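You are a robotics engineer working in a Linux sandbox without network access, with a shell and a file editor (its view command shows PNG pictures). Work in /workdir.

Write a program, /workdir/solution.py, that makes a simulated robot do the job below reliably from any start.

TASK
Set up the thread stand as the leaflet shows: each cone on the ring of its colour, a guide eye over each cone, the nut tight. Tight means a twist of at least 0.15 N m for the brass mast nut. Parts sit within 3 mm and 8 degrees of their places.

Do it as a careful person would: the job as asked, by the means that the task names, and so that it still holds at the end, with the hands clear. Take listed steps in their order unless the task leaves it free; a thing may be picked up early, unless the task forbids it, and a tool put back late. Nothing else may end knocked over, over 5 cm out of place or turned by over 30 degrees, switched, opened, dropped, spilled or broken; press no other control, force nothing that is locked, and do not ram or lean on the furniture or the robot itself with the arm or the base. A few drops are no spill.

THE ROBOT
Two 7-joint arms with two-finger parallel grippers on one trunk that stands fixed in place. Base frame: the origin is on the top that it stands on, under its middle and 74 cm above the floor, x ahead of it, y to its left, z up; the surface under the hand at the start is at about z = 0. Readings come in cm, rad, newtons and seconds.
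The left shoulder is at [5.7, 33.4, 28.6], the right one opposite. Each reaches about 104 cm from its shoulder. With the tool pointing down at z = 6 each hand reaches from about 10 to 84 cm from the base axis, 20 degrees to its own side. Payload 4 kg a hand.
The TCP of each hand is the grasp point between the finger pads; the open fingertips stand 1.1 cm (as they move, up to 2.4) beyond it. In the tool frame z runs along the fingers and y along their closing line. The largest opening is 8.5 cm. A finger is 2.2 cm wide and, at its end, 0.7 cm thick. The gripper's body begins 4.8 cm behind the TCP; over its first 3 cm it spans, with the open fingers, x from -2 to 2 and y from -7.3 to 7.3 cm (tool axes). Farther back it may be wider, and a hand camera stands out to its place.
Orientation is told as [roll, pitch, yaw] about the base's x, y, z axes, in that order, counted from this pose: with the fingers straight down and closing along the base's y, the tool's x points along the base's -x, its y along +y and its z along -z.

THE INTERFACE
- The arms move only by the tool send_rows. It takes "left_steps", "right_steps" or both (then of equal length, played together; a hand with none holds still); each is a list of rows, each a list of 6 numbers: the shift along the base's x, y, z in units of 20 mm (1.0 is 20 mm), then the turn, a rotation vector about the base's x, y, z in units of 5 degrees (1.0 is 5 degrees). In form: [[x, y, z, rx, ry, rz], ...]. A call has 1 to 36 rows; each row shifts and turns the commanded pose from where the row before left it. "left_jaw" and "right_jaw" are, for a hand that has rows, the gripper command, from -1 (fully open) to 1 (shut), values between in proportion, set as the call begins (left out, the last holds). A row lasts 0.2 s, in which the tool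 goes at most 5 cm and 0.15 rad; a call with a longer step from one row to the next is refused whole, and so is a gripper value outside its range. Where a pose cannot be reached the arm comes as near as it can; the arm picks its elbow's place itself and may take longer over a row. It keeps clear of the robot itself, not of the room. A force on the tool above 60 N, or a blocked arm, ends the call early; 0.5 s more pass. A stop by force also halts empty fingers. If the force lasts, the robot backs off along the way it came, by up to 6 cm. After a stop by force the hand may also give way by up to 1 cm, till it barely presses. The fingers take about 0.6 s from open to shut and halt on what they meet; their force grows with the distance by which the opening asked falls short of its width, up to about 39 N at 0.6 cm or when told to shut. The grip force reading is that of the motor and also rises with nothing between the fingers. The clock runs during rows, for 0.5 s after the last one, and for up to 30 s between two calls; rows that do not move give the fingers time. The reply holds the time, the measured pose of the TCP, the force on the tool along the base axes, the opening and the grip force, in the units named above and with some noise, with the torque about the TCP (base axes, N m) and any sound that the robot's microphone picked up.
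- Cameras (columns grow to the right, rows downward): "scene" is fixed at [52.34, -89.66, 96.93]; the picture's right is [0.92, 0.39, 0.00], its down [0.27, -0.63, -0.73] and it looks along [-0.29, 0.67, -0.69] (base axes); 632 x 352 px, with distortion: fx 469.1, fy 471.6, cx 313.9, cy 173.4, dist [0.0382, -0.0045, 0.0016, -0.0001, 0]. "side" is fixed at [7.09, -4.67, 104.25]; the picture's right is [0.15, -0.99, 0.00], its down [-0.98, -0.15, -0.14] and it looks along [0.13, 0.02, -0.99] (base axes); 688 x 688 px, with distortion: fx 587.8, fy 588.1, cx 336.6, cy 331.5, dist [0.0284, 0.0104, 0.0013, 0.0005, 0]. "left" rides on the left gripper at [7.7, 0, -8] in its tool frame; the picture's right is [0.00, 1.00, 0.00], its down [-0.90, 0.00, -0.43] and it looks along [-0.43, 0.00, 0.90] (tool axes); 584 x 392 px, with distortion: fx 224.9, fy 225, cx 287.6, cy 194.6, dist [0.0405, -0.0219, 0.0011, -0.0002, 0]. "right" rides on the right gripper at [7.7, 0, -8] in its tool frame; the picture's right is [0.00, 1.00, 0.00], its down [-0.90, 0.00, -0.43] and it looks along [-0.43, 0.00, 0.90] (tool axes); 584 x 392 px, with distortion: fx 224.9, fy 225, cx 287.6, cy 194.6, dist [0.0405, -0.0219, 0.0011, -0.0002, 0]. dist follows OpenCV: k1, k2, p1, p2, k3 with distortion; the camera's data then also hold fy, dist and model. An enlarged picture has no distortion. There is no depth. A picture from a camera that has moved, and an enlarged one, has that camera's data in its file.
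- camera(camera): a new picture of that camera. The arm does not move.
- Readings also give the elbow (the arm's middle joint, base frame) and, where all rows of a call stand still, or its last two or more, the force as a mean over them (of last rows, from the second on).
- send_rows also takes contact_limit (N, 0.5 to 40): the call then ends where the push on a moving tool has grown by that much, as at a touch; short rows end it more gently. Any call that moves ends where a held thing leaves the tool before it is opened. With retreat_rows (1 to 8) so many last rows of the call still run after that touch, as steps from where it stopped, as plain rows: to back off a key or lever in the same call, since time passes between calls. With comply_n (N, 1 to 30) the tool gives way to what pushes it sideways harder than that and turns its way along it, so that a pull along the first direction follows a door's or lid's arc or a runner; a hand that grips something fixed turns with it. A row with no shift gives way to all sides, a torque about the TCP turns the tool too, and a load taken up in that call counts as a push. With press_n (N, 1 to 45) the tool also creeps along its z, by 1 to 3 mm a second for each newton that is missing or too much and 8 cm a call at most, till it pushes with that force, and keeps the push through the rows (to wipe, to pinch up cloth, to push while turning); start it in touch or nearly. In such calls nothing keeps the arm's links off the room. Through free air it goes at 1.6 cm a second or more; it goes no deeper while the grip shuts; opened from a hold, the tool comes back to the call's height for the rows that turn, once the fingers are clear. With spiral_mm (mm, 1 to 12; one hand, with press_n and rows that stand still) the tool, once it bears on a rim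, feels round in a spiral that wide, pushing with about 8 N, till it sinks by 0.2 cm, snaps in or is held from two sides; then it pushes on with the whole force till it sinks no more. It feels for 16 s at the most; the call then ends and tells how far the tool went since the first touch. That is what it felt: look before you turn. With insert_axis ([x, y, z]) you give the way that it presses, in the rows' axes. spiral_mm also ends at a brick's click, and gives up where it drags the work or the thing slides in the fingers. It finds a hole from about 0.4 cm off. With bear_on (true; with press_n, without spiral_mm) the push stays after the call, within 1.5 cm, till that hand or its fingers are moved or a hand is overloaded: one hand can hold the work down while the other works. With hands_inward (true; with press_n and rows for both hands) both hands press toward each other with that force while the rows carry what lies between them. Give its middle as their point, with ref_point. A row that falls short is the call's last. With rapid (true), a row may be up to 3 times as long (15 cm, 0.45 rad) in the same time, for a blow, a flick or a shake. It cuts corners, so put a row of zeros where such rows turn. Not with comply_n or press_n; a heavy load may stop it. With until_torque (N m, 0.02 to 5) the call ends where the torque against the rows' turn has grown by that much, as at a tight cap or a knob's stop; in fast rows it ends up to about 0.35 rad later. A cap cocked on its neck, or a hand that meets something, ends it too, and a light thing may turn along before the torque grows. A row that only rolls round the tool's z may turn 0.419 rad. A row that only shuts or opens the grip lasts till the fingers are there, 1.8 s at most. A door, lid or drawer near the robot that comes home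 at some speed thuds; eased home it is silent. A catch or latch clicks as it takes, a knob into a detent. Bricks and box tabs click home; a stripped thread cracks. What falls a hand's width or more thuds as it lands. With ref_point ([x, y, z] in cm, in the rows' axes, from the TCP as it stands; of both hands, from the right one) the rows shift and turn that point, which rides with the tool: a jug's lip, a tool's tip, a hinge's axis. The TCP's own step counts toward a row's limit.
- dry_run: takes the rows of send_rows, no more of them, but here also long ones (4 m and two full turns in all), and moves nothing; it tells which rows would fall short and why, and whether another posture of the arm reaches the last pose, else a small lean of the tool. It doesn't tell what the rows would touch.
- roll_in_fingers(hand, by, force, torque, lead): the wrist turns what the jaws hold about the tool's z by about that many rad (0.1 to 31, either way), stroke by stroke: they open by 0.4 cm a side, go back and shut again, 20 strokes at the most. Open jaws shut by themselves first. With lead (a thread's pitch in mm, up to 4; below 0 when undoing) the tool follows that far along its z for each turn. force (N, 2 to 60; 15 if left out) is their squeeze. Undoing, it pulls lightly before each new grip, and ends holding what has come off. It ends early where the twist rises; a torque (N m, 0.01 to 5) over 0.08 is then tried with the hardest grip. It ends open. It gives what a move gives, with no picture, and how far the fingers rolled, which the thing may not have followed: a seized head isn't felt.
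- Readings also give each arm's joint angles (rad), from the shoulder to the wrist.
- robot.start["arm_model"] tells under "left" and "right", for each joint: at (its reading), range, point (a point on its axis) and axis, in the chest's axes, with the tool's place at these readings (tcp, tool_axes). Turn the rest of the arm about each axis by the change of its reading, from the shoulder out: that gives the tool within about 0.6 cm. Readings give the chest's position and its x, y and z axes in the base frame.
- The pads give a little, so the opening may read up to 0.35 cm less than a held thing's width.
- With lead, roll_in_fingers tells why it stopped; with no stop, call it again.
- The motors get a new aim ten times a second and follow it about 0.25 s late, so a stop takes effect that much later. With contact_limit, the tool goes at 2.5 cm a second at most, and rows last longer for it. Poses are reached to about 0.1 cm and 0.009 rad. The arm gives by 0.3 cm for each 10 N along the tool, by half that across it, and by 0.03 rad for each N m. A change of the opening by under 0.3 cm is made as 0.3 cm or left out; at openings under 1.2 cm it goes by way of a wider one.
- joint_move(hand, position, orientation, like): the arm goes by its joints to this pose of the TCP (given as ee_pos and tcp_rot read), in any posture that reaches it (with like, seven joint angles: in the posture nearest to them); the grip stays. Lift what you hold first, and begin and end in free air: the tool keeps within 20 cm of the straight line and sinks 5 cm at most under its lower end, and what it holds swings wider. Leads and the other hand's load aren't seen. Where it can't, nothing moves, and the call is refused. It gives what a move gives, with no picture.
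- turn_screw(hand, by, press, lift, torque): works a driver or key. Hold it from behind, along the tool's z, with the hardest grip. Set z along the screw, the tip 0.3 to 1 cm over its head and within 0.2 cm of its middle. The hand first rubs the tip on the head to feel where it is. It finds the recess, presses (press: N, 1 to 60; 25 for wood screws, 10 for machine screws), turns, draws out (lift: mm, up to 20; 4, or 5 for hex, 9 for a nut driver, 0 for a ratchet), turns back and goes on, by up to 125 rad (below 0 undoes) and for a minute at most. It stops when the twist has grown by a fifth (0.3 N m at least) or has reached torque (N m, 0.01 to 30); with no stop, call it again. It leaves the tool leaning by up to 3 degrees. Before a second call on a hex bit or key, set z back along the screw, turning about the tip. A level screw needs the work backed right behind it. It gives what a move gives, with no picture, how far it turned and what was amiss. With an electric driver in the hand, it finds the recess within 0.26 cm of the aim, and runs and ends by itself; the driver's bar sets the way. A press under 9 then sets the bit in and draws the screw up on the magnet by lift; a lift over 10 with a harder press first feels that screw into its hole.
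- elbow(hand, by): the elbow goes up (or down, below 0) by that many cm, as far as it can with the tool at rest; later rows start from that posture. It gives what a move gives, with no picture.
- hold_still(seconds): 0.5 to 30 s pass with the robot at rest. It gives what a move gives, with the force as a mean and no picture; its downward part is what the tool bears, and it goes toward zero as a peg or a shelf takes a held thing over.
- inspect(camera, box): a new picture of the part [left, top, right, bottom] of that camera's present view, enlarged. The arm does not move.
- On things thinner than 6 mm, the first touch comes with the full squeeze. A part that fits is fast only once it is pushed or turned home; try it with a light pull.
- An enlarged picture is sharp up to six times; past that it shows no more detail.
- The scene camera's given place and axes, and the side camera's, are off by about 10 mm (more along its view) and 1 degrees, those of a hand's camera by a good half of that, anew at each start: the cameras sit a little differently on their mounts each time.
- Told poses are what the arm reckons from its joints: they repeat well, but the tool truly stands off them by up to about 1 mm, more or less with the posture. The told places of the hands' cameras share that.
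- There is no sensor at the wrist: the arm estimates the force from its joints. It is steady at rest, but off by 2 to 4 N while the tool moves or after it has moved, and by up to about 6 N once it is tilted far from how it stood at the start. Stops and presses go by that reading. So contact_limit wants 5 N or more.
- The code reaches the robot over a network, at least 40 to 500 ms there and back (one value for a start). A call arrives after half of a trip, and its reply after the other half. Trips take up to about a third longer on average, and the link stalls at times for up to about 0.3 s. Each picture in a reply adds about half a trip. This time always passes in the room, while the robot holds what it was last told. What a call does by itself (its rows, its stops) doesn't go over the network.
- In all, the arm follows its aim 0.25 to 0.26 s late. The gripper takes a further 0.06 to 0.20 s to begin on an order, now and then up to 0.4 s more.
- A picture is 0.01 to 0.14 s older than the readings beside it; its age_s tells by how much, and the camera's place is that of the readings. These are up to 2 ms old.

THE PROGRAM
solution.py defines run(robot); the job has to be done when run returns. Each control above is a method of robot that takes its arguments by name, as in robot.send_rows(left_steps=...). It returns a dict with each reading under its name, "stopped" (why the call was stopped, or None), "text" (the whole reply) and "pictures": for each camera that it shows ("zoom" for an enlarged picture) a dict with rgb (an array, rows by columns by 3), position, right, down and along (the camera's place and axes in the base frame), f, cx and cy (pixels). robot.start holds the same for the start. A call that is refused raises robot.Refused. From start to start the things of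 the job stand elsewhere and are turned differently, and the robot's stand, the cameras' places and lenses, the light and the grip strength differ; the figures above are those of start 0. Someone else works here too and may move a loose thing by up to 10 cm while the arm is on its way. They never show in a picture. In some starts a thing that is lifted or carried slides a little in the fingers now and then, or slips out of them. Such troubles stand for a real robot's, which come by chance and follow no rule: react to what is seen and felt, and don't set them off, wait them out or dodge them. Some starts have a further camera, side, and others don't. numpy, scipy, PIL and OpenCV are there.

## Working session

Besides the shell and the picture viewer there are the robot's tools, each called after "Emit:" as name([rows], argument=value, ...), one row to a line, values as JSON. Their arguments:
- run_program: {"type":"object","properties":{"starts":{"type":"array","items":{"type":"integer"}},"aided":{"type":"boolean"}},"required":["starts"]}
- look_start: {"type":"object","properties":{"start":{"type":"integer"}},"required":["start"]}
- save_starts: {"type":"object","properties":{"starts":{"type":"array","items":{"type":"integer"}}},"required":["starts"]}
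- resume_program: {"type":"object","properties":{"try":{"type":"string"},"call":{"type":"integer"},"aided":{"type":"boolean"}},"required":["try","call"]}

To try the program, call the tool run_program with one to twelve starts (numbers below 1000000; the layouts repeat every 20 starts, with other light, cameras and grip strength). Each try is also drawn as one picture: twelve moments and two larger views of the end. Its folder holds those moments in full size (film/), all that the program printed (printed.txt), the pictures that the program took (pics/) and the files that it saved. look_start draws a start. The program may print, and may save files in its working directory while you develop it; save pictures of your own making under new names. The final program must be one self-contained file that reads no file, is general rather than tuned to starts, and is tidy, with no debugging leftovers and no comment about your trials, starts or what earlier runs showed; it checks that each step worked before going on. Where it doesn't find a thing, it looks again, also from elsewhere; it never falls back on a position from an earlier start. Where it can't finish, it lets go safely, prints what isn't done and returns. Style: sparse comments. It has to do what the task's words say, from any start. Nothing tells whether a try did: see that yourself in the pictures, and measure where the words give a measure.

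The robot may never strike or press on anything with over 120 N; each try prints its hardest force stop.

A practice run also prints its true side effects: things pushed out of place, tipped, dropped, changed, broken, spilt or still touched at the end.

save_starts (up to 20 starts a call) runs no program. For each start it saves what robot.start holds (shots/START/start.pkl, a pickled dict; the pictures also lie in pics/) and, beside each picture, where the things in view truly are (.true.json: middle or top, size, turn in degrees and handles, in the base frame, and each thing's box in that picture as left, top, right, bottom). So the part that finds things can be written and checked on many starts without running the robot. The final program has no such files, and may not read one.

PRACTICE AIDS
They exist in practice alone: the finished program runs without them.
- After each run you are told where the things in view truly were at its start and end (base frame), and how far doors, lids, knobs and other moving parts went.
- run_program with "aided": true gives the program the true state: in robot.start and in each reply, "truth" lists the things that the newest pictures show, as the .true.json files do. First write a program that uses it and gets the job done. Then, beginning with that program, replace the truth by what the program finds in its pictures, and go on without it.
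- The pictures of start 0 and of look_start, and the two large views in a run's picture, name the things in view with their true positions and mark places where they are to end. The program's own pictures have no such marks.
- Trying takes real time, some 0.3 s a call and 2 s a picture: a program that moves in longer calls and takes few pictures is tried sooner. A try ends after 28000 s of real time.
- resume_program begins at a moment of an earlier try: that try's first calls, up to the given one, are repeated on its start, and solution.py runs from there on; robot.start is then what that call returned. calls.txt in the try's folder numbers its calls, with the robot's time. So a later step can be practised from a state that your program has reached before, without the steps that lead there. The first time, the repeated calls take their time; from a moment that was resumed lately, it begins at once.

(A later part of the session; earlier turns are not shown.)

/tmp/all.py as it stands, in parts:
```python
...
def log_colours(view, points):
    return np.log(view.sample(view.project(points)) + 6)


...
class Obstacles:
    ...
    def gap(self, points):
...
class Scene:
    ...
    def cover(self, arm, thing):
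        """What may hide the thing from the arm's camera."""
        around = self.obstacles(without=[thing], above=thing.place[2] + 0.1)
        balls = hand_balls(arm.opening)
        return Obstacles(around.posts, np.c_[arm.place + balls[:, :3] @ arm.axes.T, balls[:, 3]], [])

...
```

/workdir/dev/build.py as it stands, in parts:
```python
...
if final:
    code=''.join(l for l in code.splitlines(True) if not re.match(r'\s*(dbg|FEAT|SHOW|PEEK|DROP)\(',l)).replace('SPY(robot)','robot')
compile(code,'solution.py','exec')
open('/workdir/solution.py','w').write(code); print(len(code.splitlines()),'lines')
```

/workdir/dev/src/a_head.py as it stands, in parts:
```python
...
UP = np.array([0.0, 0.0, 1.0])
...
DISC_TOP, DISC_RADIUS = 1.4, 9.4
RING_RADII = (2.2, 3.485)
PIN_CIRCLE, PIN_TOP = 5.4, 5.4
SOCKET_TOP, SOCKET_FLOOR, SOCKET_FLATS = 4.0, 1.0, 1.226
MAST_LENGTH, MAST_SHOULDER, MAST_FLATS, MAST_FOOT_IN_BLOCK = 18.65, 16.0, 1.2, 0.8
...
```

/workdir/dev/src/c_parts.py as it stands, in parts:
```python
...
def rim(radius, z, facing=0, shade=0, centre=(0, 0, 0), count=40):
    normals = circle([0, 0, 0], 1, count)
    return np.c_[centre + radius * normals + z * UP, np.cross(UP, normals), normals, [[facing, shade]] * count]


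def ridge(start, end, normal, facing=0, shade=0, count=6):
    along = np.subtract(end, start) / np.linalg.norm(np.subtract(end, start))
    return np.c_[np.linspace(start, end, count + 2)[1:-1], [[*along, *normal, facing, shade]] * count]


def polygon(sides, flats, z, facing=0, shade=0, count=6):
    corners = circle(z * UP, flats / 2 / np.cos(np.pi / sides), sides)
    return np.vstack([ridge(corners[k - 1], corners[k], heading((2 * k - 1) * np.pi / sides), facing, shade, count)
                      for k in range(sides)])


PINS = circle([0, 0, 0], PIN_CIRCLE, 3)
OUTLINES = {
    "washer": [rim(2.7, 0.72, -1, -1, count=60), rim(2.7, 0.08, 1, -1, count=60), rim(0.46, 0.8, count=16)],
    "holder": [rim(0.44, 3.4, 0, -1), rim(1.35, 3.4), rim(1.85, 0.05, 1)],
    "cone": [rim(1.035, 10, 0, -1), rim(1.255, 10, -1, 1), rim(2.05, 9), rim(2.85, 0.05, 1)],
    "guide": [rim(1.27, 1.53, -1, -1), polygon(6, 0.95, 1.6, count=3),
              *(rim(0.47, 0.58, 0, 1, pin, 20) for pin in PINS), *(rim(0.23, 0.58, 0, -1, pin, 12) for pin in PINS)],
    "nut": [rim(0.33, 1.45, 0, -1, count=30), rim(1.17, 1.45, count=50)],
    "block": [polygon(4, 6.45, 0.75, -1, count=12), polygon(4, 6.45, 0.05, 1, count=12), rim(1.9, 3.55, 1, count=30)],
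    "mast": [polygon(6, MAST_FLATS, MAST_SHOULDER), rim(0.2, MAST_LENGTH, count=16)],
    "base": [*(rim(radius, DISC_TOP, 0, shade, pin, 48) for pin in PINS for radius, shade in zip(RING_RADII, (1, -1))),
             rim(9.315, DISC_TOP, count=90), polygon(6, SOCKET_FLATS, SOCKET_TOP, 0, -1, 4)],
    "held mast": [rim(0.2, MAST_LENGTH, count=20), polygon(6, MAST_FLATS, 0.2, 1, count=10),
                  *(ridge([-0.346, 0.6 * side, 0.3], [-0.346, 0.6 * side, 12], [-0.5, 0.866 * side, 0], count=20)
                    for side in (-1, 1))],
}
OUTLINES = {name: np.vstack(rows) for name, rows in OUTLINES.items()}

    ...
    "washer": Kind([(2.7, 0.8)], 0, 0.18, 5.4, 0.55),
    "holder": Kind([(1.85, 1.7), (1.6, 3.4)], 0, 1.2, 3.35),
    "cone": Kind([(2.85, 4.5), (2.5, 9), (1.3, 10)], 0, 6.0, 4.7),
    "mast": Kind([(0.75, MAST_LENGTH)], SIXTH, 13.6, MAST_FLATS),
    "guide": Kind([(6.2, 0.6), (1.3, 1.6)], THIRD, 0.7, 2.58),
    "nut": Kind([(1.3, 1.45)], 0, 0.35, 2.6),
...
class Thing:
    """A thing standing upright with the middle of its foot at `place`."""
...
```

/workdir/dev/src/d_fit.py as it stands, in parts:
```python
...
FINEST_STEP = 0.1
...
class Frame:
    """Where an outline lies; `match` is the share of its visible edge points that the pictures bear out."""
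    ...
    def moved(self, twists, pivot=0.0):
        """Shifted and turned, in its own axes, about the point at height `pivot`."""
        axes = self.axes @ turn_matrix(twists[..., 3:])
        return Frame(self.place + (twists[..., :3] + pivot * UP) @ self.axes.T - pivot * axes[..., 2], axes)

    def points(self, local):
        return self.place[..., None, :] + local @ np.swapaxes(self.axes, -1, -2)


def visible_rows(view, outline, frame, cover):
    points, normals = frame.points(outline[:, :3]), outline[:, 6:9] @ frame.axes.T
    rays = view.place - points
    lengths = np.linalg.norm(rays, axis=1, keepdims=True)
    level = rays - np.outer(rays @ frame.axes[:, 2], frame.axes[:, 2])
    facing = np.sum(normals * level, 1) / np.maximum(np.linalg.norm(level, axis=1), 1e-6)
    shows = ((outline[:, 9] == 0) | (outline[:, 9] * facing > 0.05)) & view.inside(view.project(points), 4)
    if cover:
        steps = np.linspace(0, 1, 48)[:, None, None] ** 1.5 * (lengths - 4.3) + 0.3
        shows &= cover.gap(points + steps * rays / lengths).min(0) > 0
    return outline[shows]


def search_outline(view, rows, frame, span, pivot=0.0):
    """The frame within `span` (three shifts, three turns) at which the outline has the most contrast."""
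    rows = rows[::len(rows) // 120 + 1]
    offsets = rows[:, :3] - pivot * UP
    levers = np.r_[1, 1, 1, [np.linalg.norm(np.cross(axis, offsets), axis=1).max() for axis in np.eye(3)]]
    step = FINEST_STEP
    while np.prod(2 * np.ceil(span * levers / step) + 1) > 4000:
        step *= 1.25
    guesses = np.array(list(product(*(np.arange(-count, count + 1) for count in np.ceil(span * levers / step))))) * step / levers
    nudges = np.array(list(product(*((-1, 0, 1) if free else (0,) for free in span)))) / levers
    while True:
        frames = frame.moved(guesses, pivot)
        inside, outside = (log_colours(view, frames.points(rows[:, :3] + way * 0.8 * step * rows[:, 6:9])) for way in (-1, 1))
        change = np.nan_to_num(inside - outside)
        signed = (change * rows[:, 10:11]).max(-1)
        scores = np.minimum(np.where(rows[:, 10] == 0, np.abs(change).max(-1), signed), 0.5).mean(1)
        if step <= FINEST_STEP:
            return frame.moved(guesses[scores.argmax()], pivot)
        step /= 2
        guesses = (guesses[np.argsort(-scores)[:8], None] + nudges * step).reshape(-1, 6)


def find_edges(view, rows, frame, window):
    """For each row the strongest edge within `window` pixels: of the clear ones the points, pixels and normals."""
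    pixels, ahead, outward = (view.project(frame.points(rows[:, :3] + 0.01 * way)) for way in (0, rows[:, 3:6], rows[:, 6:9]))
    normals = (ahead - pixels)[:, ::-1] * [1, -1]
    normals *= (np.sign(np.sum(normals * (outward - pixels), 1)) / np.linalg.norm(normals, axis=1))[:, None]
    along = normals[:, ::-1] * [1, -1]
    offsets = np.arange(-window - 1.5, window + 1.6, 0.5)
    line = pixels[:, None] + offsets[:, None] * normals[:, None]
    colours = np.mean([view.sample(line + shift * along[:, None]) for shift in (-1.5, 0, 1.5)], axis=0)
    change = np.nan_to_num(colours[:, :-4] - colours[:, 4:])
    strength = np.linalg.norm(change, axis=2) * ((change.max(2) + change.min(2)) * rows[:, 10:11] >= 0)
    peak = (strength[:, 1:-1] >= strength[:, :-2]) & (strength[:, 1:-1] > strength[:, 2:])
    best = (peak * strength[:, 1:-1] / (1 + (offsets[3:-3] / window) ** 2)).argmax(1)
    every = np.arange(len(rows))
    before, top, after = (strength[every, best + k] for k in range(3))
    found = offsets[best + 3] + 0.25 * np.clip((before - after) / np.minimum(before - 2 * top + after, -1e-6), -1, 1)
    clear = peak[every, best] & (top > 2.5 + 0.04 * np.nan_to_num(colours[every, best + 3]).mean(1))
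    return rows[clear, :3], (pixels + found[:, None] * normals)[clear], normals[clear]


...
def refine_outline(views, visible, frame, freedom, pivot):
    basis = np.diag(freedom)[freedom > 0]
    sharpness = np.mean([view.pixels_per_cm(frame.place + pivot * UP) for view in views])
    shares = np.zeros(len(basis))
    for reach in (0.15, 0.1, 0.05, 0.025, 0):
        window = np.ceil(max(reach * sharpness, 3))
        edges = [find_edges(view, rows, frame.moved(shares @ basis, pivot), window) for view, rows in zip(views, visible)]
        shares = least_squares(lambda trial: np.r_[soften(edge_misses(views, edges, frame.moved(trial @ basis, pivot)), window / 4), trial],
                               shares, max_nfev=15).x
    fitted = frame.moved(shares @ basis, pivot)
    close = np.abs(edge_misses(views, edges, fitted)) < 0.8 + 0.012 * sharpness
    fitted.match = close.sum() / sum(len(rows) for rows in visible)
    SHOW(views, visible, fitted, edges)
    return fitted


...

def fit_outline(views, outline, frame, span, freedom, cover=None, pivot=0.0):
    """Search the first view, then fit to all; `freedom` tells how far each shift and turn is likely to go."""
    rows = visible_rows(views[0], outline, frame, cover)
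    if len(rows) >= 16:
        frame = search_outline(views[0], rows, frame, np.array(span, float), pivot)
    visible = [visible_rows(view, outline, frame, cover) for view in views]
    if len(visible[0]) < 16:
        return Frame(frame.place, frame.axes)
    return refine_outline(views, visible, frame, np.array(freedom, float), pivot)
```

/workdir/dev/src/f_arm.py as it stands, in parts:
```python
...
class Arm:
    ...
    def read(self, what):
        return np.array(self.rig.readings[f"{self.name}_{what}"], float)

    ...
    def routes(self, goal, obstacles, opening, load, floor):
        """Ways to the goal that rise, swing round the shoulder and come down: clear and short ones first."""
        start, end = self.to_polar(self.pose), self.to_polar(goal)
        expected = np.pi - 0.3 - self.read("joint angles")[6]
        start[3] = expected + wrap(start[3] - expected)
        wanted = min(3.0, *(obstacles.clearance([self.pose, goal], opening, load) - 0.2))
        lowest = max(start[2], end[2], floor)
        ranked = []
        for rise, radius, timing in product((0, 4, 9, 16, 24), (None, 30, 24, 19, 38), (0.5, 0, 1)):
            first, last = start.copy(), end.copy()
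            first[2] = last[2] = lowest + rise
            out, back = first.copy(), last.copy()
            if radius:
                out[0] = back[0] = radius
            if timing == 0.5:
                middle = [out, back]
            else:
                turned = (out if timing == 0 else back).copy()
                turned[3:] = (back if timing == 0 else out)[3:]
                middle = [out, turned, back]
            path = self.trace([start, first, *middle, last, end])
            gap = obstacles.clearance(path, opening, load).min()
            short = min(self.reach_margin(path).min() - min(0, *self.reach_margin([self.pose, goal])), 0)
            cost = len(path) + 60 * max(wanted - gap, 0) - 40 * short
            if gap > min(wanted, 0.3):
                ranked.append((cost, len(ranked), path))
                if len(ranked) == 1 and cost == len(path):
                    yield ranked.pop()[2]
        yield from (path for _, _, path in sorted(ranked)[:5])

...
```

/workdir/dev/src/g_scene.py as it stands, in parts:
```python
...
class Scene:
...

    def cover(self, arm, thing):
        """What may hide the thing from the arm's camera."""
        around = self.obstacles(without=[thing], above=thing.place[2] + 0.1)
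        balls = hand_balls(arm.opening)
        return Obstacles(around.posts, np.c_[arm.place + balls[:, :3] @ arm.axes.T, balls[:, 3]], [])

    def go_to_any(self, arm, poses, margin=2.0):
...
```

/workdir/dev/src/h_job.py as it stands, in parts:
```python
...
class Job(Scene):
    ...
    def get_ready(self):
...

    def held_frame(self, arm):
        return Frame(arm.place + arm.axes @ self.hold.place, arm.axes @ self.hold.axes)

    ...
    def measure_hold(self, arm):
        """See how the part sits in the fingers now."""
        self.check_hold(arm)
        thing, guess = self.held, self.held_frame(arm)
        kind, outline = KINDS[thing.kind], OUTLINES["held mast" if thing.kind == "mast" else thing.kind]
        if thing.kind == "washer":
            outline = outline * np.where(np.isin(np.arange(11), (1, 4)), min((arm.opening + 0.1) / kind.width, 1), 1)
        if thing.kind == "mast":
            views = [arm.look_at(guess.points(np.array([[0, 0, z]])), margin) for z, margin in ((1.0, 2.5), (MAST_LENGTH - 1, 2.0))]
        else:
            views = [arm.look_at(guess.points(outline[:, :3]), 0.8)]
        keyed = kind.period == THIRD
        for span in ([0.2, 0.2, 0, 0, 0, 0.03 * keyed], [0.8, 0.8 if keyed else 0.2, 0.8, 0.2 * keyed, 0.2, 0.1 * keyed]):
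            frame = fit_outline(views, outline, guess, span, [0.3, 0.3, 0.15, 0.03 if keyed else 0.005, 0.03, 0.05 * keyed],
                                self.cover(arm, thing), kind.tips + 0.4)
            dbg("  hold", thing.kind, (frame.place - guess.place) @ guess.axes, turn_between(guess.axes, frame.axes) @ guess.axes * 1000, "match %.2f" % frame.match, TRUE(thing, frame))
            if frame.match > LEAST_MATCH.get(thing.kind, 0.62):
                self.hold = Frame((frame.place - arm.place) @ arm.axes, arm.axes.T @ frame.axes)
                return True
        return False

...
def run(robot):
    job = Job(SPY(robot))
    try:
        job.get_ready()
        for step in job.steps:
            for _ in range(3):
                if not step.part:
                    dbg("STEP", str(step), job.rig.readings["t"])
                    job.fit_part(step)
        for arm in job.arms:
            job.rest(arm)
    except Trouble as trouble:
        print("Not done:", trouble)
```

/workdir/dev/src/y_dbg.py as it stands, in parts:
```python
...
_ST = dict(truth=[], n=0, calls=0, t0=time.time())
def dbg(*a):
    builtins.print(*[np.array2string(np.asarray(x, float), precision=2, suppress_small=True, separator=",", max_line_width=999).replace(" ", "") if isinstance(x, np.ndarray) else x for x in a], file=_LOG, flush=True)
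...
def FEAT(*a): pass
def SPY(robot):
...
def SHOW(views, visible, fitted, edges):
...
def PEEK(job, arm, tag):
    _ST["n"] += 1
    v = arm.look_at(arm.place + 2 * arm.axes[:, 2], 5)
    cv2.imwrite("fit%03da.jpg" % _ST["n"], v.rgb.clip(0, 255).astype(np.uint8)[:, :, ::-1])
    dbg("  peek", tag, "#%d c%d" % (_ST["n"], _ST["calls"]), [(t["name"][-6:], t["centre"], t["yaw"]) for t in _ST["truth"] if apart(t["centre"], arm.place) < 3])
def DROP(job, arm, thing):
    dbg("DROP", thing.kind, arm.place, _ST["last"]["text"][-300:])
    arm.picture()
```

View /tmp/a.png

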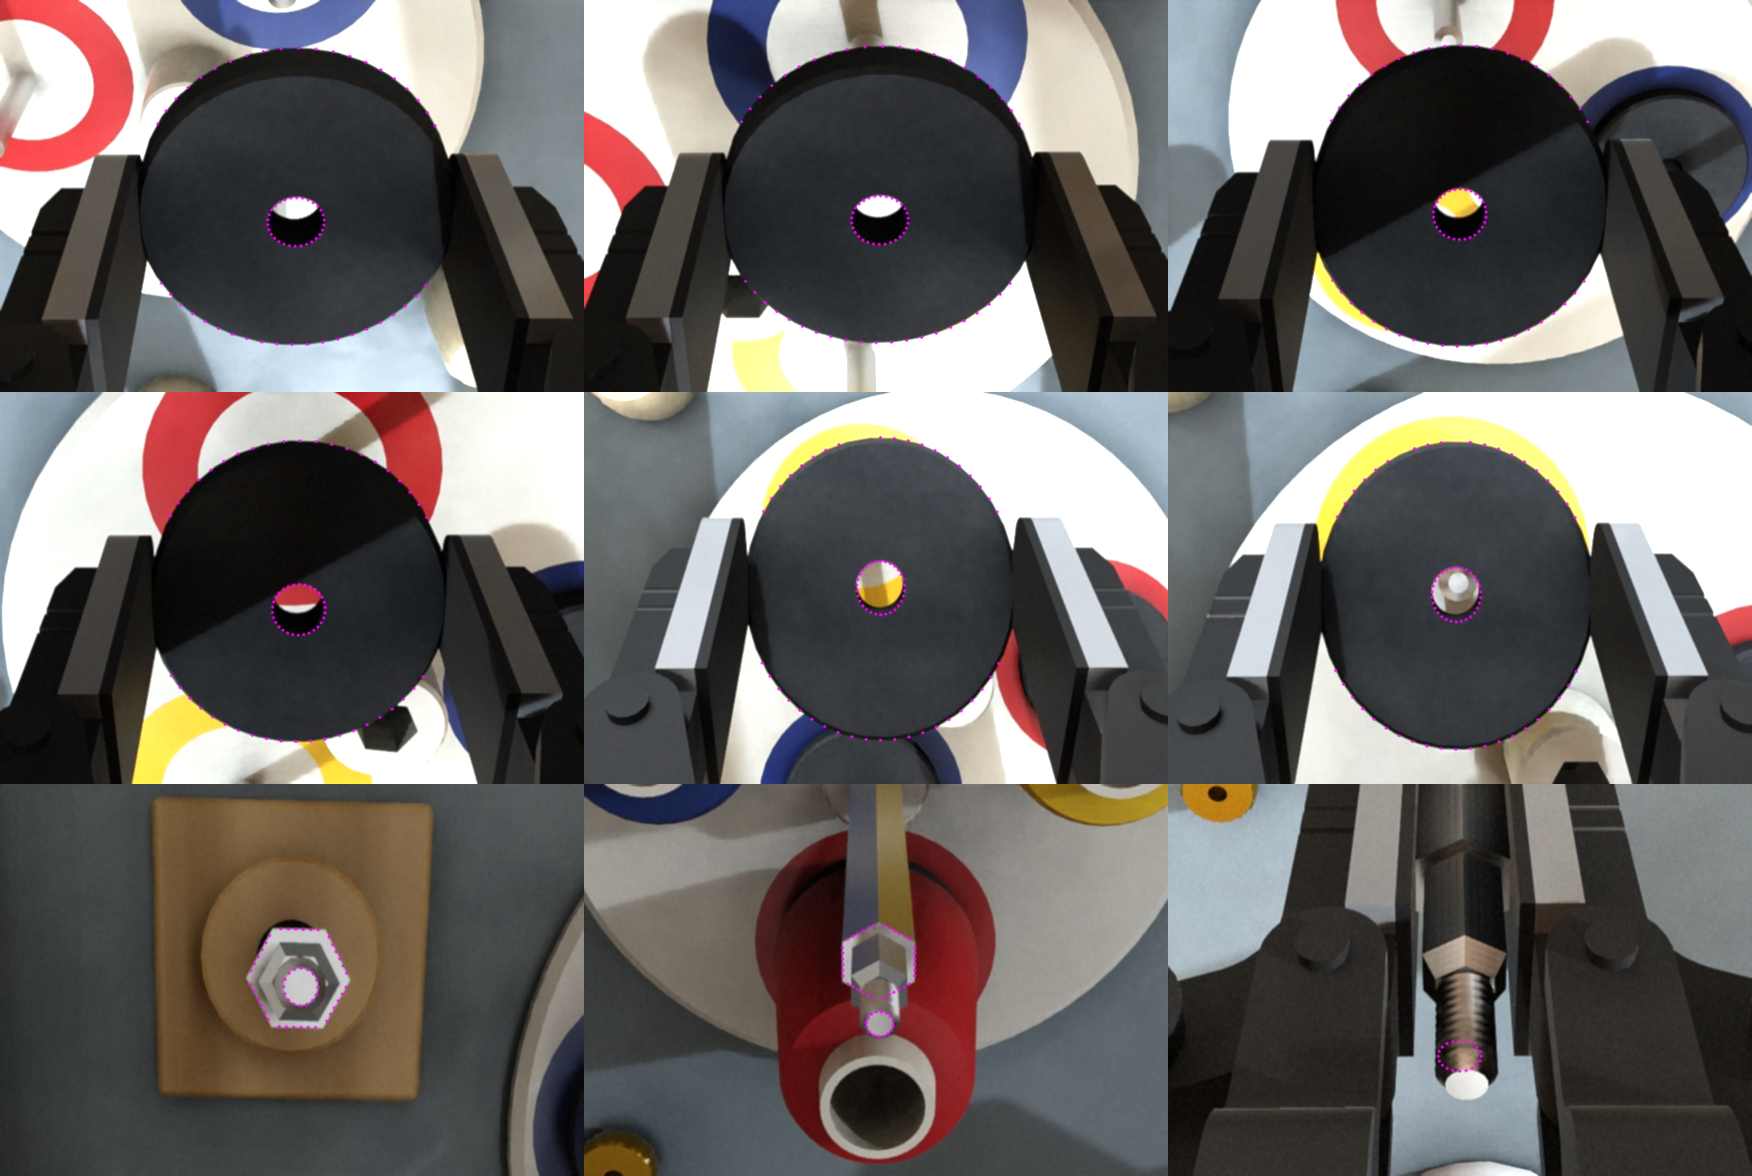

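```bash
cd /workdir/dev/src
python3 - <<'E'
s=open('c_parts.py').read()
a=s.index('OUTLINES = {\n'); b=s.index('OUTLINES = {name')
s=s[:a]+'''OUTLINES = {
    "washer": [rim(2.695, 0.71, -1, -1, count=60), rim(2.7, 0.1, 1, -1, count=60), rim(0.473, 0.81, count=20)],
    "holder": [rim(0.441, 3.4, 0, -1), rim(1.355, 3.4), rim(1.856, 0.02, 1)],
    "cone": [rim(1.038, 10, 0, -1), rim(1.258, 10, -1, 1), rim(1.318, 8.9, 1), rim(2.1, 8.69, 1), rim(2.828, 0.88, 1)],
    "guide": [rim(1.3, 1.515, -1, -1), polygon(6, 0.95, 1.6, count=3),
              *(rim(0.46, 0.53, 0, 1, pin, 20) for pin in PINS), *(rim(0.227, 0.59, 0, -1, pin, 12) for pin in PINS)],
    "nut": [rim(0.322, 1.45, 0, -1, count=30), rim(1.2, 1.45, count=50)],
    "block": [polygon(4, 6.45, 0.75, -1, count=12), polygon(4, 6.45, 0.05, 1, count=12), rim(1.9, 3.55, 1, count=30)],
    "mast": [polygon(6, MAST_FLATS, MAST_SHOULDER), rim(0.2, MAST_LENGTH, count=16)],
    "base": [*(rim(radius, DISC_TOP, 0, shade, pin, 48) for pin in PINS for radius, shade in zip(RING_RADII, (1, -1))),
             rim(9.405, 1.1, -1, 1, count=90), polygon(6, SOCKET_FLATS, SOCKET_TOP, 0, -1, 4)],
    "held mast": [rim(0.2, MAST_LENGTH, count=24), polygon(6, MAST_FLATS, 0.2, 1, count=10),
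                  *(ridge([-0.346, 0.6 * side, 0.3], [-0.346, 0.6 * side, 12], [-0.5, 0.866 * side, 0], count=20)
                    for side in (-1, 1))],
}
'''+s[b:]
s=s.replace("0, 1.2, 3.35)","0, 1.2, 3.55)").replace("0, 6.0, 4.7)","0, 6.0, 4.8)").replace("THIRD, 0.7, 2.58)","THIRD, 0.7, 2.6)")
open('c_parts.py','w').write(s)
s=open('a_head.py').read()
s=s.replace("= 4.0, 1.0, 1.226","= 4.0, 1.4, 1.226")
open('a_head.py','w').write(s)
s=open('d_fit.py').read()
a=s.index('def search_outline'); b=s.index('def find_edges')
s=s[:a]+'''def outline_contrast(view, rows, frames, width):
    inside, outside = (log_colours(view, frames.points(rows[:, :3] + way * width * rows[:, 6:9])) for way in (-1, 1))
    change = np.nan_to_num(inside - outside)
    contrast = np.where(rows[:, 10] == 0, np.abs(change).max(-1), (change * rows[:, 10:11]).max(-1))
    return np.minimum(contrast, 0.5).mean(1)


def search_outline(views, visible, frame, span, pivot):
    """The frame within `span` (three shifts, three turns) at which the outline has the most contrast."""
    offsets = np.vstack(visible)[:, :3] - pivot * UP
    levers = np.r_[1, 1, 1, [np.linalg.norm(np.cross(axis, offsets), axis=1).max() for axis in np.eye(3)]]
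    step = FINEST_STEP
    while np.prod(2 * np.ceil(span * levers / step) + 1) > 4000:
        step *= 1.25
    counts = np.ceil(span * levers / step)
    guesses = np.array(list(product(*(np.arange(-count, count + 1) for count in counts)))) * step / levers
    nudges = np.array(list(product(*((-1, 0, 1) if count else (0,) for count in counts)))) / levers
    while True:
        frames = frame.moved(guesses, pivot)
        scores = sum(outline_contrast(view, rows[::len(rows) // 120 + 1], frames, 0.8 * step)
                     for view, rows in zip(views, visible) if len(rows))
        if step < 0.7 * FINEST_STEP:
            return frame.moved(guesses[scores.argmax()], pivot)
        step /= 2
        guesses = (guesses[np.argsort(-scores)[:8], None] + nudges * step).reshape(-1, 6)


'''+s[b:]
a=s.index('def fit_outline')
s=s[:a]+'''def fit_outline(views, outline, frame, span, freedom, cover, pivot=0.0):
    """Search within `span`, then fit to the edges; `freedom` tells how far each shift and turn is likely to go."""
    for stage, limits in ((search_outline, span), (refine_outline, freedom)):
        visible = [visible_rows(view, outline, frame, cover) for view in views]
        if len(visible[0]) < 16:
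            return Frame(frame.place, frame.axes)
        frame = stage(views, visible, frame, np.array(limits, float), pivot)
    return frame


'''
s=s.replace("for reach in (0.15, 0.1, 0.05, 0.025, 0):","for reach in (0.1, 0.05, 0.025, 0):")
s=s.replace('''    if cover:
        steps = np.linspace(0, 1, 48)[:, None, None] ** 1.5 * (lengths - 4.3) + 0.3
        shows &= cover.gap(points + steps * rays / lengths).min(0) > 0
    return outline[shows]''','''    steps = np.linspace(0, 1, 48)[:, None, None] ** 1.5 * (lengths - 4.3) + 0.3
    return outline[shows & (cover.gap(points + steps * rays / lengths).min(0) > 0)]''')
open('d_fit.py','w').write(s)

s=open('f_arm.py').read()
s=s.replace('''        lowest = max(start[2], end[2], floor)
''','')
s=s.replace('''        for rise, radius, timing in product((0, 4, 9, 16, 24), (None, 30, 24, 19, 38), (0.5, 0, 1)):
            first, last = start.copy(), end.copy()
            first[2] = last[2] = lowest + rise
''','''        for rise, radius, timing, slope in product((0, 4, 9, 16, 24), (None, 30, 24, 19, 38), (0.5, 0, 1), (0, 1)):
            if slope and abs(start[2] - end[2]) < 5:
                continue
            first, last = start.copy(), end.copy()
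            first[2], last[2] = np.maximum([start[2], end[2]] if slope else [max(start[2], end[2])] * 2, floor) + rise
''')
s=s.replace("cost = len(path) + 60 * max(wanted - gap, 0) - 40 * short","cost = len(path) + 60 * max(wanted - gap, 0) - 40 * short + 10 * slope")
open('f_arm.py','w').write(s)

s=open('h_job.py').read()
s=s.replace('''        for span in ([0.2, 0.2, 0, 0, 0, 0.03 * keyed], [0.8, 0.8 if keyed else 0.2, 0.8, 0.2 * keyed, 0.2, 0.1 * keyed]):
            frame = fit_outline(views, outline, guess, span, [0.3, 0.3, 0.15, 0.03 if keyed else 0.005, 0.03, 0.05 * keyed],
''','''        for span in ([0.3, 0.2, 0, 0, 0.04 * (kind.tips > 3), 0.03 * keyed], [0.8, 0.3, 0.8, 0, 0.2, 0.1 * keyed]):
            frame = fit_outline(views, outline, guess, span, [0.3, 0.3, 0.15, 0.01, 0.03, 0.05 * keyed],
''')
s=s.replace('''    def held_frame(self, arm):''','''    def cover(self, arm, thing):
        if self.held:
            self.held.place = self.held_frame(arm).place
        return super().cover(arm, thing)

    def held_frame(self, arm):''')
s=s.replace('''        job.get_ready()
''','''        RESTORE(job) or job.get_ready()
''').replace('''                    dbg("STEP", str(step), job.rig.readings["t"])
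''','''                    STATE(job, step)
''')
open('h_job.py','w').write(s)
s=open('y_dbg.py').read()
s+='''
_SAVED = None
def _plain(t): return None if t is None else dict(vars(t))
def STATE(job, step):
    dbg("STEP", str(step), job.rig.readings["t"], "c%d" % _ST["calls"], "real %.0f" % (time.time() - _ST["t0"]))
    idx = lambda t: job.things.index(t) if t in job.things else None
    pickle.dump(dict(things=[_plain(t) for t in job.things], base=idx(job.base), parts=[(idx(s.part), s.colour) for s in job.steps], leaflets=job.leaflets, calls=_ST["calls"],
                     arms=[(a.mount, a.calibrated, a.aim, a.aim_axes, a in job.resting, {k: v for k, v in a.lens.items() if k != "rgb"}) for a in job.arms]), open("state%d.pkl" % _ST["calls"], "wb"))
def RESTORE(job):
    if not _SAVED: return False
    import base64
    d = pickle.loads(base64.b64decode(_SAVED))
    job.things = [Thing(**t) for t in d["things"]]; job.base = job.things[d["base"]]; job.leaflets = d["leaflets"]; _ST["calls"] = d["calls"]
    for s, (i, c) in zip(job.steps, d["parts"]): s.part, s.colour = None if i is None else job.things[i], c
    for a, (m, c, aim, ax, r, lens) in zip(job.arms, d["arms"]):
        a.mount, a.calibrated, a.aim, a.aim_axes, a.lens = m, c, aim, ax, dict(lens, rgb=np.zeros((392, 584, 3)))
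        if r: job.resting.add(a)
    return True
'''
open('y_dbg.py','w').write(s)
s=open('../build.py').read()
s=s.replace("(dbg|FEAT|SHOW|PEEK|DROP)","(dbg|FEAT|SHOW|PEEK|DROP|STATE)").replace(".replace('SPY(robot)','robot')",".replace('SPY(robot)','robot').replace('RESTORE(job) or ','')")
s=s.replace("compile(code","""if 'resume' in sys.argv:
    import base64
    f=glob.glob('/workdir/runs/%s*/state%s.pkl'%tuple(sys.argv[2:4]))[0]
    code=code.replace('_SAVED = None','_SAVED = %r'%base64.b64encode(open(f,'rb').read())).replace('start["pictures"][name]\\n        self.mount','start["pictures"].get(name)\\n        self.mount')
compile(code""")
open('../build.py','w').write(s)
E
cd /workdir; python3 dev/build.py
```

```text
1457 lines
```

Emit:
run_program(starts=[0], aided=true)

```text
start 0: the program ran to its end; ended at 779 s after 380 calls; force stops 0; side effects: none; picture: runs/012_start0/film.png
truly, at the start (base frame, cm): thread stand base middle [26.5, 0.2, 2.7], turned -90.0 degrees; felt washer middle [10.2, 9.8, 0.4], turned 77.0 degrees; cone holder middle [23.0, -13.9, 1.7], turned 24.0 degrees; felt washer middle [24.8, 34.6, 0.4], turned 28.0 degrees; cone holder middle [11.6, -7.1, 1.7], turned -178.0 degrees; felt washer middle [0.6, 21.9, 0.4], turned 103.0 degrees; cone holder middle [22.3, -36.5, 1.7], turned 140.0 degrees; blue thread cone middle [38.4, 25.8, 5.0], turned -104.0 degrees; red thread cone middle [41.5, -12.5, 5.0], turned 90.0 degrees; yellow thread cone middle [38.8, 17.2, 5.0], turned 83.0 degrees; stand mast middle [41.3, -3.5, 10.1], turned -91.0 degrees; thread guide middle [33.5, -22.5, 0.8], turned -91.0 degrees; brass mast nut middle [26.9, 15.7, 0.7], turned 12.0 degrees; leaflet middle [58.3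, -11.4, 13.3], turned -91.0 degrees; green thread cone middle [43.0, -22.0, 5.0], turned 90.0 degrees; mast block middle [41.3, -3.5, 1.8], turned -91.0 degrees
truly, at the end (base frame, cm): thread stand base middle [26.5, 0.2, 2.7], turned -90.0 degrees; felt washer middle [31.9, 0.3, 1.8], turned 16.0 degrees; cone holder middle [23.7, 4.8, 3.9], turned 39.0 degrees; felt washer middle [23.8, 4.9, 1.8], turned 52.0 degrees; cone holder middle [31.9, 0.2, 3.9], turned -160.0 degrees; felt washer middle [0.5, 21.9, 0.4], turned 103.0 degrees; cone holder middle [23.8, -4.5, 3.1], turned 156.0 degrees; blue thread cone middle [31.9, 0.3, 7.2], turned -126.0 degrees; red thread cone middle [23.7, 4.8, 7.2], turned 83.0 degrees; yellow thread cone middle [23.8, -4.5, 6.4], turned 40.0 degrees; stand mast middle [26.5, 0.2, 10.7], turned -95.0 degrees; thread guide middle [27.8, 0.1, 18.2], turned -97.0 degrees; brass mast nut middle [26.5, 0.2, 19.7], turned -26.0 degrees; chest section middle [22.8, -54.5, 1.2], turned -79.0 degrees; form plate middle [21.5, -67.5, 1.3], turned -84.0 degrees; hip section middle [32.7, -54.6, 1.2], turned -102.0 degrees
truly, parts that move: light switch rocker turns from -7 (shut) to 7 (open) degrees: 7 at the start, 7 to 7 on the way, 7 at the end
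```

```bash
cd /workdir; grep -v "move .*o [0-9.]*  $" runs/012_start0/dbg.txt | sed -n '/^STEP/,$p' | grep -v "^left_\|^right_\|^chest\|^right joints\|^left joints" | sed 's/stopped in row \([0-9]*\) .*the force on the tool changed.*/TOUCH \1/' | cut -c1-330 | awk '/STEP/{n++} n==3||n>=7'
```

```text
STEP washer 179.8 c124 real 123
pick washer [0.59,21.92,0.] right [22.,307.5] cost 9.3
pick washer [0.59,21.92,0.] right [29.,307.5] cost 9.4
  fit washer  [0.56,21.88,0.] yaw 0.000 match 0.99 #39 c127 true-err [-0.04, -0.02, 0.0]
  fit washer  [0.55,21.89,0.] yaw 0.000 match 1.00 #40 c130 true-err [-0.05, -0.01, 0.0]
    move right [0.84,21.54,2.51,-0.92,0.51] miss [0.01,-0.01,-0.01] [-3.33,1.86,0.38] F [0.6,0.1,0.3] o 4.99 stopped in row 3 (right hand): the held thing left the tool; the commanded pose is now the measured one 
  gripped 4.99 2.8
    move right [0.85,21.53,6.,-0.92,0.5] miss [0.01,-0.05,-2.41] [-2.13,2.78,0.] F [0.1,0.1,0.9] o 4.83 stopped in row 2 (right hand): the held thing left the tool; the commanded pose is now the measured one 
  fit base  [26.38,0.18,-0.] yaw 0.008 match 0.94 #41 c137 true-err [-0.12, -0.02, -0.0] 0.4
  hold washer [-0.36,-0.13,-0.01] [0.85,-1.06,-0.] match 0.16 #42 c138 true-err [-0.16, -9.74, 12.05]
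  hold washer [-0.09,-0.4,-0.24] [6.55,285.25,-0.97] match 0.17 #43 c138 true-err [-7.9, -5.19, 11.81]
  fit base  [26.37,0.18,0.03] yaw 0.008 match 0.88 #44 c141 true-err [-0.13, -0.02, 0.03] 0.4
  hold washer [-0.44,-0.21,0.08] [4.86,-25.37,0.] match 0.32 #45 c142 true-err [-0.34, -9.85, 5.06]
  hold washer [-0.72,-0.13,-0.09] [-2.35,310.22,0.37] match 0.50 #46 c142 true-err [-0.51, -9.86, 4.87]
    move right [24.11,-4.27,3.63,0.53,0.5] miss [-0.03,0.03,0.18] [-1.51,-0.89,0.21] F [1.1,0.7,0.1] o 4.83 TOUCH 19
  inserted: short -0.12 F [1.1,0.7,0.1]
  peek seated #47 c145 []
  fit washer  [24.29,-4.12,1.45] yaw 0.008 match 0.10 #48 c148 true-err [-7.61, -4.42, 0.05]
STEP blue cone 358.3 c223 real 240
pick cone [38.39,25.8,0.] left [0.,120.] cost 0.4
  fit cone blue [38.37,25.81,0.] yaw 0.000 match 0.99 #73 c226 true-err [-0.03, 0.01, 0.0]
  fit cone blue [38.35,25.82,0.] yaw 0.000 match 0.93 #74 c229 true-err [-0.05, 0.02, 0.0]
  gripped 4.8 36.8
  fit base  [26.42,0.24,-0.] yaw 0.007 match 0.98 #75 c236 true-err [-0.08, 0.04, -0.0] 0.4
  hold cone [-0.01,0.04,0.03] [-1.42,0.01,0.] match 0.74 #76 c237 true-err [-0.05, -0.03, 0.02]
  fit base  [26.41,0.21,0.] yaw 0.007 match 0.95 #77 c240 true-err [-0.09, 0.01, 0.0] 0.4
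  hold cone [-0.03,0.05,0.06] [-0.12,1.26,0.] match 0.71 #78 c241 true-err [-0.08, 0.04, 0.01]
    move left [31.86,0.3,9.97,1.71,-0.01] miss [0.03,0.01,0.37] [-1.25,-0.17,-0.86] F [0.4,-0.6,0.2] o 4.8 TOUCH 17
  inserted: short 0.07 F [0.4,-0.6,0.2]
  peek seated #79 c244 [('washer', [31.9, 0.3, 1.8], 16.0), ('holder', [31.9, 0.2, 3.9], -160.0), ('d cone', [31.9, 0.3, 7.2], -126.0)]
  fit cone blue [31.82,0.27,2.2] yaw 0.007 match 1.00 #80 c247 true-err [-0.08, -0.03, -0.0]
STEP red cone 397.9 c247 real 270
pick cone [41.49,-12.54,0.] left [0.,135.] cost 0.5
  fit cone red [41.47,-12.49,0.] yaw 0.000 match 0.97 #81 c250 true-err [-0.03, 0.01, 0.0]
  fit cone red [41.45,-12.5,0.] yaw 0.000 match 0.99 #82 c253 true-err [-0.05, -0.0, 0.0]
  gripped 4.8 35.3
  fit base  [26.44,0.21,-0.02] yaw 0.007 match 1.00 #83 c260 true-err [-0.06, 0.01, -0.02] 0.4
  hold cone [-0.02,-0.01,0.08] [0.78,-1.83,-0.] match 0.78 #84 c261 true-err [-0.02, -0.01, 0.05]
  fit base  [26.41,0.23,-0.02] yaw 0.007 match 1.00 #85 c264 true-err [-0.09, 0.03, -0.02] 0.4
  hold cone [0.03,0.03,-0.07] [-0.42,-0.24,-0.] match 0.76 #86 c265 true-err [-0.06, -0.01, 0.02]
    move left [23.69,4.92,10.02,2.23,-0.] miss [0.01,-0.03,0.33] [-4.33,-0.84,0.81] F [0.,-0.7,1.] o 4.8 TOUCH 17
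  inserted: short 0.03 F [0.,-0.7,1.]
  peek seated #87 c268 [('holder', [23.7, 4.8, 3.9], 39.0), ('washer', [23.7, 4.9, 1.8], 52.0), ('d cone', [23.7, 4.8, 7.2], 83.0)]
  fit cone red [23.69,4.83,2.17] yaw 0.007 match 0.98 #88 c271 true-err [-0.01, 0.03, -0.03]
STEP yellow cone 437.9 c271 real 302
pick cone [38.81,17.21,0.] left [0.,112.5] cost 0.3
  fit cone yellow [38.75,17.23,0.] yaw 0.000 match 0.98 #89 c274 true-err [-0.05, 0.03, 0.0]
  fit cone yellow [38.75,17.2,0.] yaw 0.000 match 0.92 #90 c277 true-err [-0.05, 0.0, 0.0]
  gripped 4.64 38.2
  fit base  [26.42,0.23,0.03] yaw 0.007 match 1.00 #91 c284 true-err [-0.08, 0.03, 0.03] 0.4
  hold cone [0.01,0.14,0.05] [-2.46,-0.64,-0.] match 0.87 #92 c285 true-err [-0.06, -0.03, -0.0]
  fit base  [26.41,0.23,0.03] yaw 0.007 match 1.00 #93 c288 true-err [-0.09, 0.03, 0.03] 0.4
  hold cone [-0.01,-0.06,-0.01] [-0.17,0.05,-0.] match 0.91 #94 c289 true-err [-0.1, -0.0, 0.01]
  inserted: short -0.25 F [1.,-0.9,-0.1]
  peek seated #95 c292 [('holder', [23.8, -4.5, 3.1], 157.0), ('d cone', [23.8, -4.5, 7.0], 38.0)]
  fit cone yellow [23.71,-4.45,1.38] yaw 0.007 match 0.92 #96 c295 true-err [-0.09, 0.05, -0.02]
STEP mast 476.8 c295 real 326
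  fit mast  [41.26,-3.44,0.8] yaw -0.018 match 1.00 #97 c298 true-err [-0.04, 0.06, 0.02] -0.0
pick mast [41.26,-3.44,0.8] left [0.,119.] cost 0.4
  gripped 1.2 38.4
  fit base  [26.42,0.24,-0.02] yaw 0.007 match 0.99 #98 c309 true-err [-0.08, 0.04, -0.02] 0.4
  hold mast [-0.09,0.05,0.05] [1.25,-19.17,0.01] match 0.85 #99 c311 true-err [0.12, -0.21, 0.06] 0.1
  fit base  [26.43,0.22,-0.] yaw 0.007 match 1.00 #100 c314 true-err [-0.07, 0.02, -0.0] 0.4
  hold mast [0.04,-0.02,-0.03] [-0.99,0.48,-0.] match 0.86 #101 c316 true-err [0.02, -0.14, -0.03] 0.4
    move left [26.28,0.56,17.14,2.1,0.02] miss [0.06,-0.04,0.34] [-0.06,3.44,0.05] F [-0.4,-1.8,0.9] o 1.2 TOUCH 14
  inserted: short 0.04 F [-0.4,-1.8,0.9]
  peek seated #102 c319 [('d base', [26.5, 0.2, 2.7], -90.0), ('d mast', [26.4, 0.3, 10.7], -90.0)]
  fit mast  [26.42,0.19,1.53] yaw 0.012 match 0.83 #103 c322 true-err [-0.08, -0.01, 0.15] 0.7
STEP guide 518.2 c322 real 364
pick guide [32.04,-22.51,0.] left [0.,134.12] cost 2.0
  fit guide  [32.09,-22.49,0.] yaw -0.015 match 0.99 #104 c325 true-err [-1.41, 0.01, -0.0] 0.1
  fit guide  [32.1,-22.51,0.] yaw -0.014 match 0.96 #105 c328 true-err [-1.4, -0.01, -0.0] 0.2
  gripped 2.69 37.
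  fit mast  [26.42,0.21,1.44] yaw 0.007 match 1.00 #106 c337 true-err [-0.08, 0.01, 0.06] 0.4
  hold guide [0.02,-0.01,-0.02] [0.52,-0.84,6.33] match 0.98 #107 c338 true-err [-1.41, 0.02, 0.04] 0.3
  hold guide [-0.01,-0.03,0.04] [-0.06,2.28,-0.08] match 0.95 #108 c341 true-err [-1.41, -0.08, -0.0] 0.4
    move left [26.45,0.24,20.22,2.36,0.] miss [-0.02,-0.07,0.3] [2.36,-0.46,-0.35] F [0.2,-0.7,-0.4] o 2.64 TOUCH 14
  inserted: short -0.00 F [0.2,-0.7,-0.4]
  peek seated #109 c344 [('d base', [26.5, 0.2, 2.7], -90.0), ('d mast', [26.5, 0.2, 10.7], -90.0), (' guide', [27.8, 0.2, 18.2], -90.0)]
  fit guide  [26.39,0.22,17.39] yaw 0.009 match 0.95 #110 c347 true-err [-1.41, 0.02, -0.01] 0.5
STEP nut 557.6 c347 real 395
pick nut [26.84,15.7,0.] left [0.,150.] cost 1.4
  fit nut  [26.79,15.73,0.] yaw 0.000 match 1.00 #111 c350 true-err [-0.11, 0.03, 0.03]
  fit nut  [26.79,15.69,0.] yaw 0.000 match 0.94 #112 c353 true-err [-0.11, -0.01, 0.03]
  gripped 2.53 38.4
  fit guide  [26.38,0.2,17.44] yaw 0.009 match 0.93 #113 c362 true-err [-1.42, 0.0, 0.04] 0.5
  hold nut [-0.14,0.05,0.05] [-2.9,-5.17,0.] match 0.97 #114 c363 true-err [-0.08, -0.03, 0.02]
  hold nut [0.1,0.05,0.01] [-1.06,-1.66,0.] match 0.99 #115 c366 true-err [-0.03, -0.06, -0.01]
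    move left [26.4,0.33,22.38,2.23,0.01] miss [0.05,-0.02,0.14] [-2.93,0.26,-2.09] F [0.5,-1.9,0.9] o 2.53 TOUCH 4
  inserted: short -0.16 F [0.5,-1.9,0.9]
  peek seated #116 c369 [('d base', [26.5, 0.2, 2.7], -90.0), ('d mast', [26.5, 0.2, 10.7], -89.0), (' guide', [27.8, 0.2, 18.2], -89.0), ('st nut', [26.5, 0.2, 20.3], -8.0)]
  roll t: 653.7
fingers rolled: 15.359
strokes: 6
  peek rolled #117 c371 [('d base', [26.5, 0.2, 2.7], -90.0), ('d mast', [26.5, 0.2, 10.7], -94.0), (' guide', [27.8, 0.1, 18.2], -95.0), ('st nut', [26.5, 0.2, 20.1], -164.0)]
  roll t: 715.8
fingers rolled: 13.788
strokes: 5
  peek rolled #118 c373 [('d base', [26.5, 0.2, 2.7], -90.0), ('d mast', [26.5, 0.2, 10.7], -94.0), (' guide', [27.8, 0.1, 18.2], -95.0), ('st nut', [26.5, 0.2, 19.9], 125.0)]
  roll t: 768.6
fingers rolled: 8.762
strokes: 5
stopped: the twist at the wrist rose to the torque asked for
  peek rolled #119 c375 [('d base', [26.5, 0.2, 2.7], -90.0), ('d mast', [26.5, 0.2, 10.7], -95.0), (' guide', [27.8, 0.1, 18.2], -97.0), ('st nut', [26.5, 0.2, 19.7], -26.0)]
  fit nut  [26.42,0.28,19.06] yaw 0.009 match 0.94 #120 c378 true-err [-0.08, 0.08, 0.09]
```

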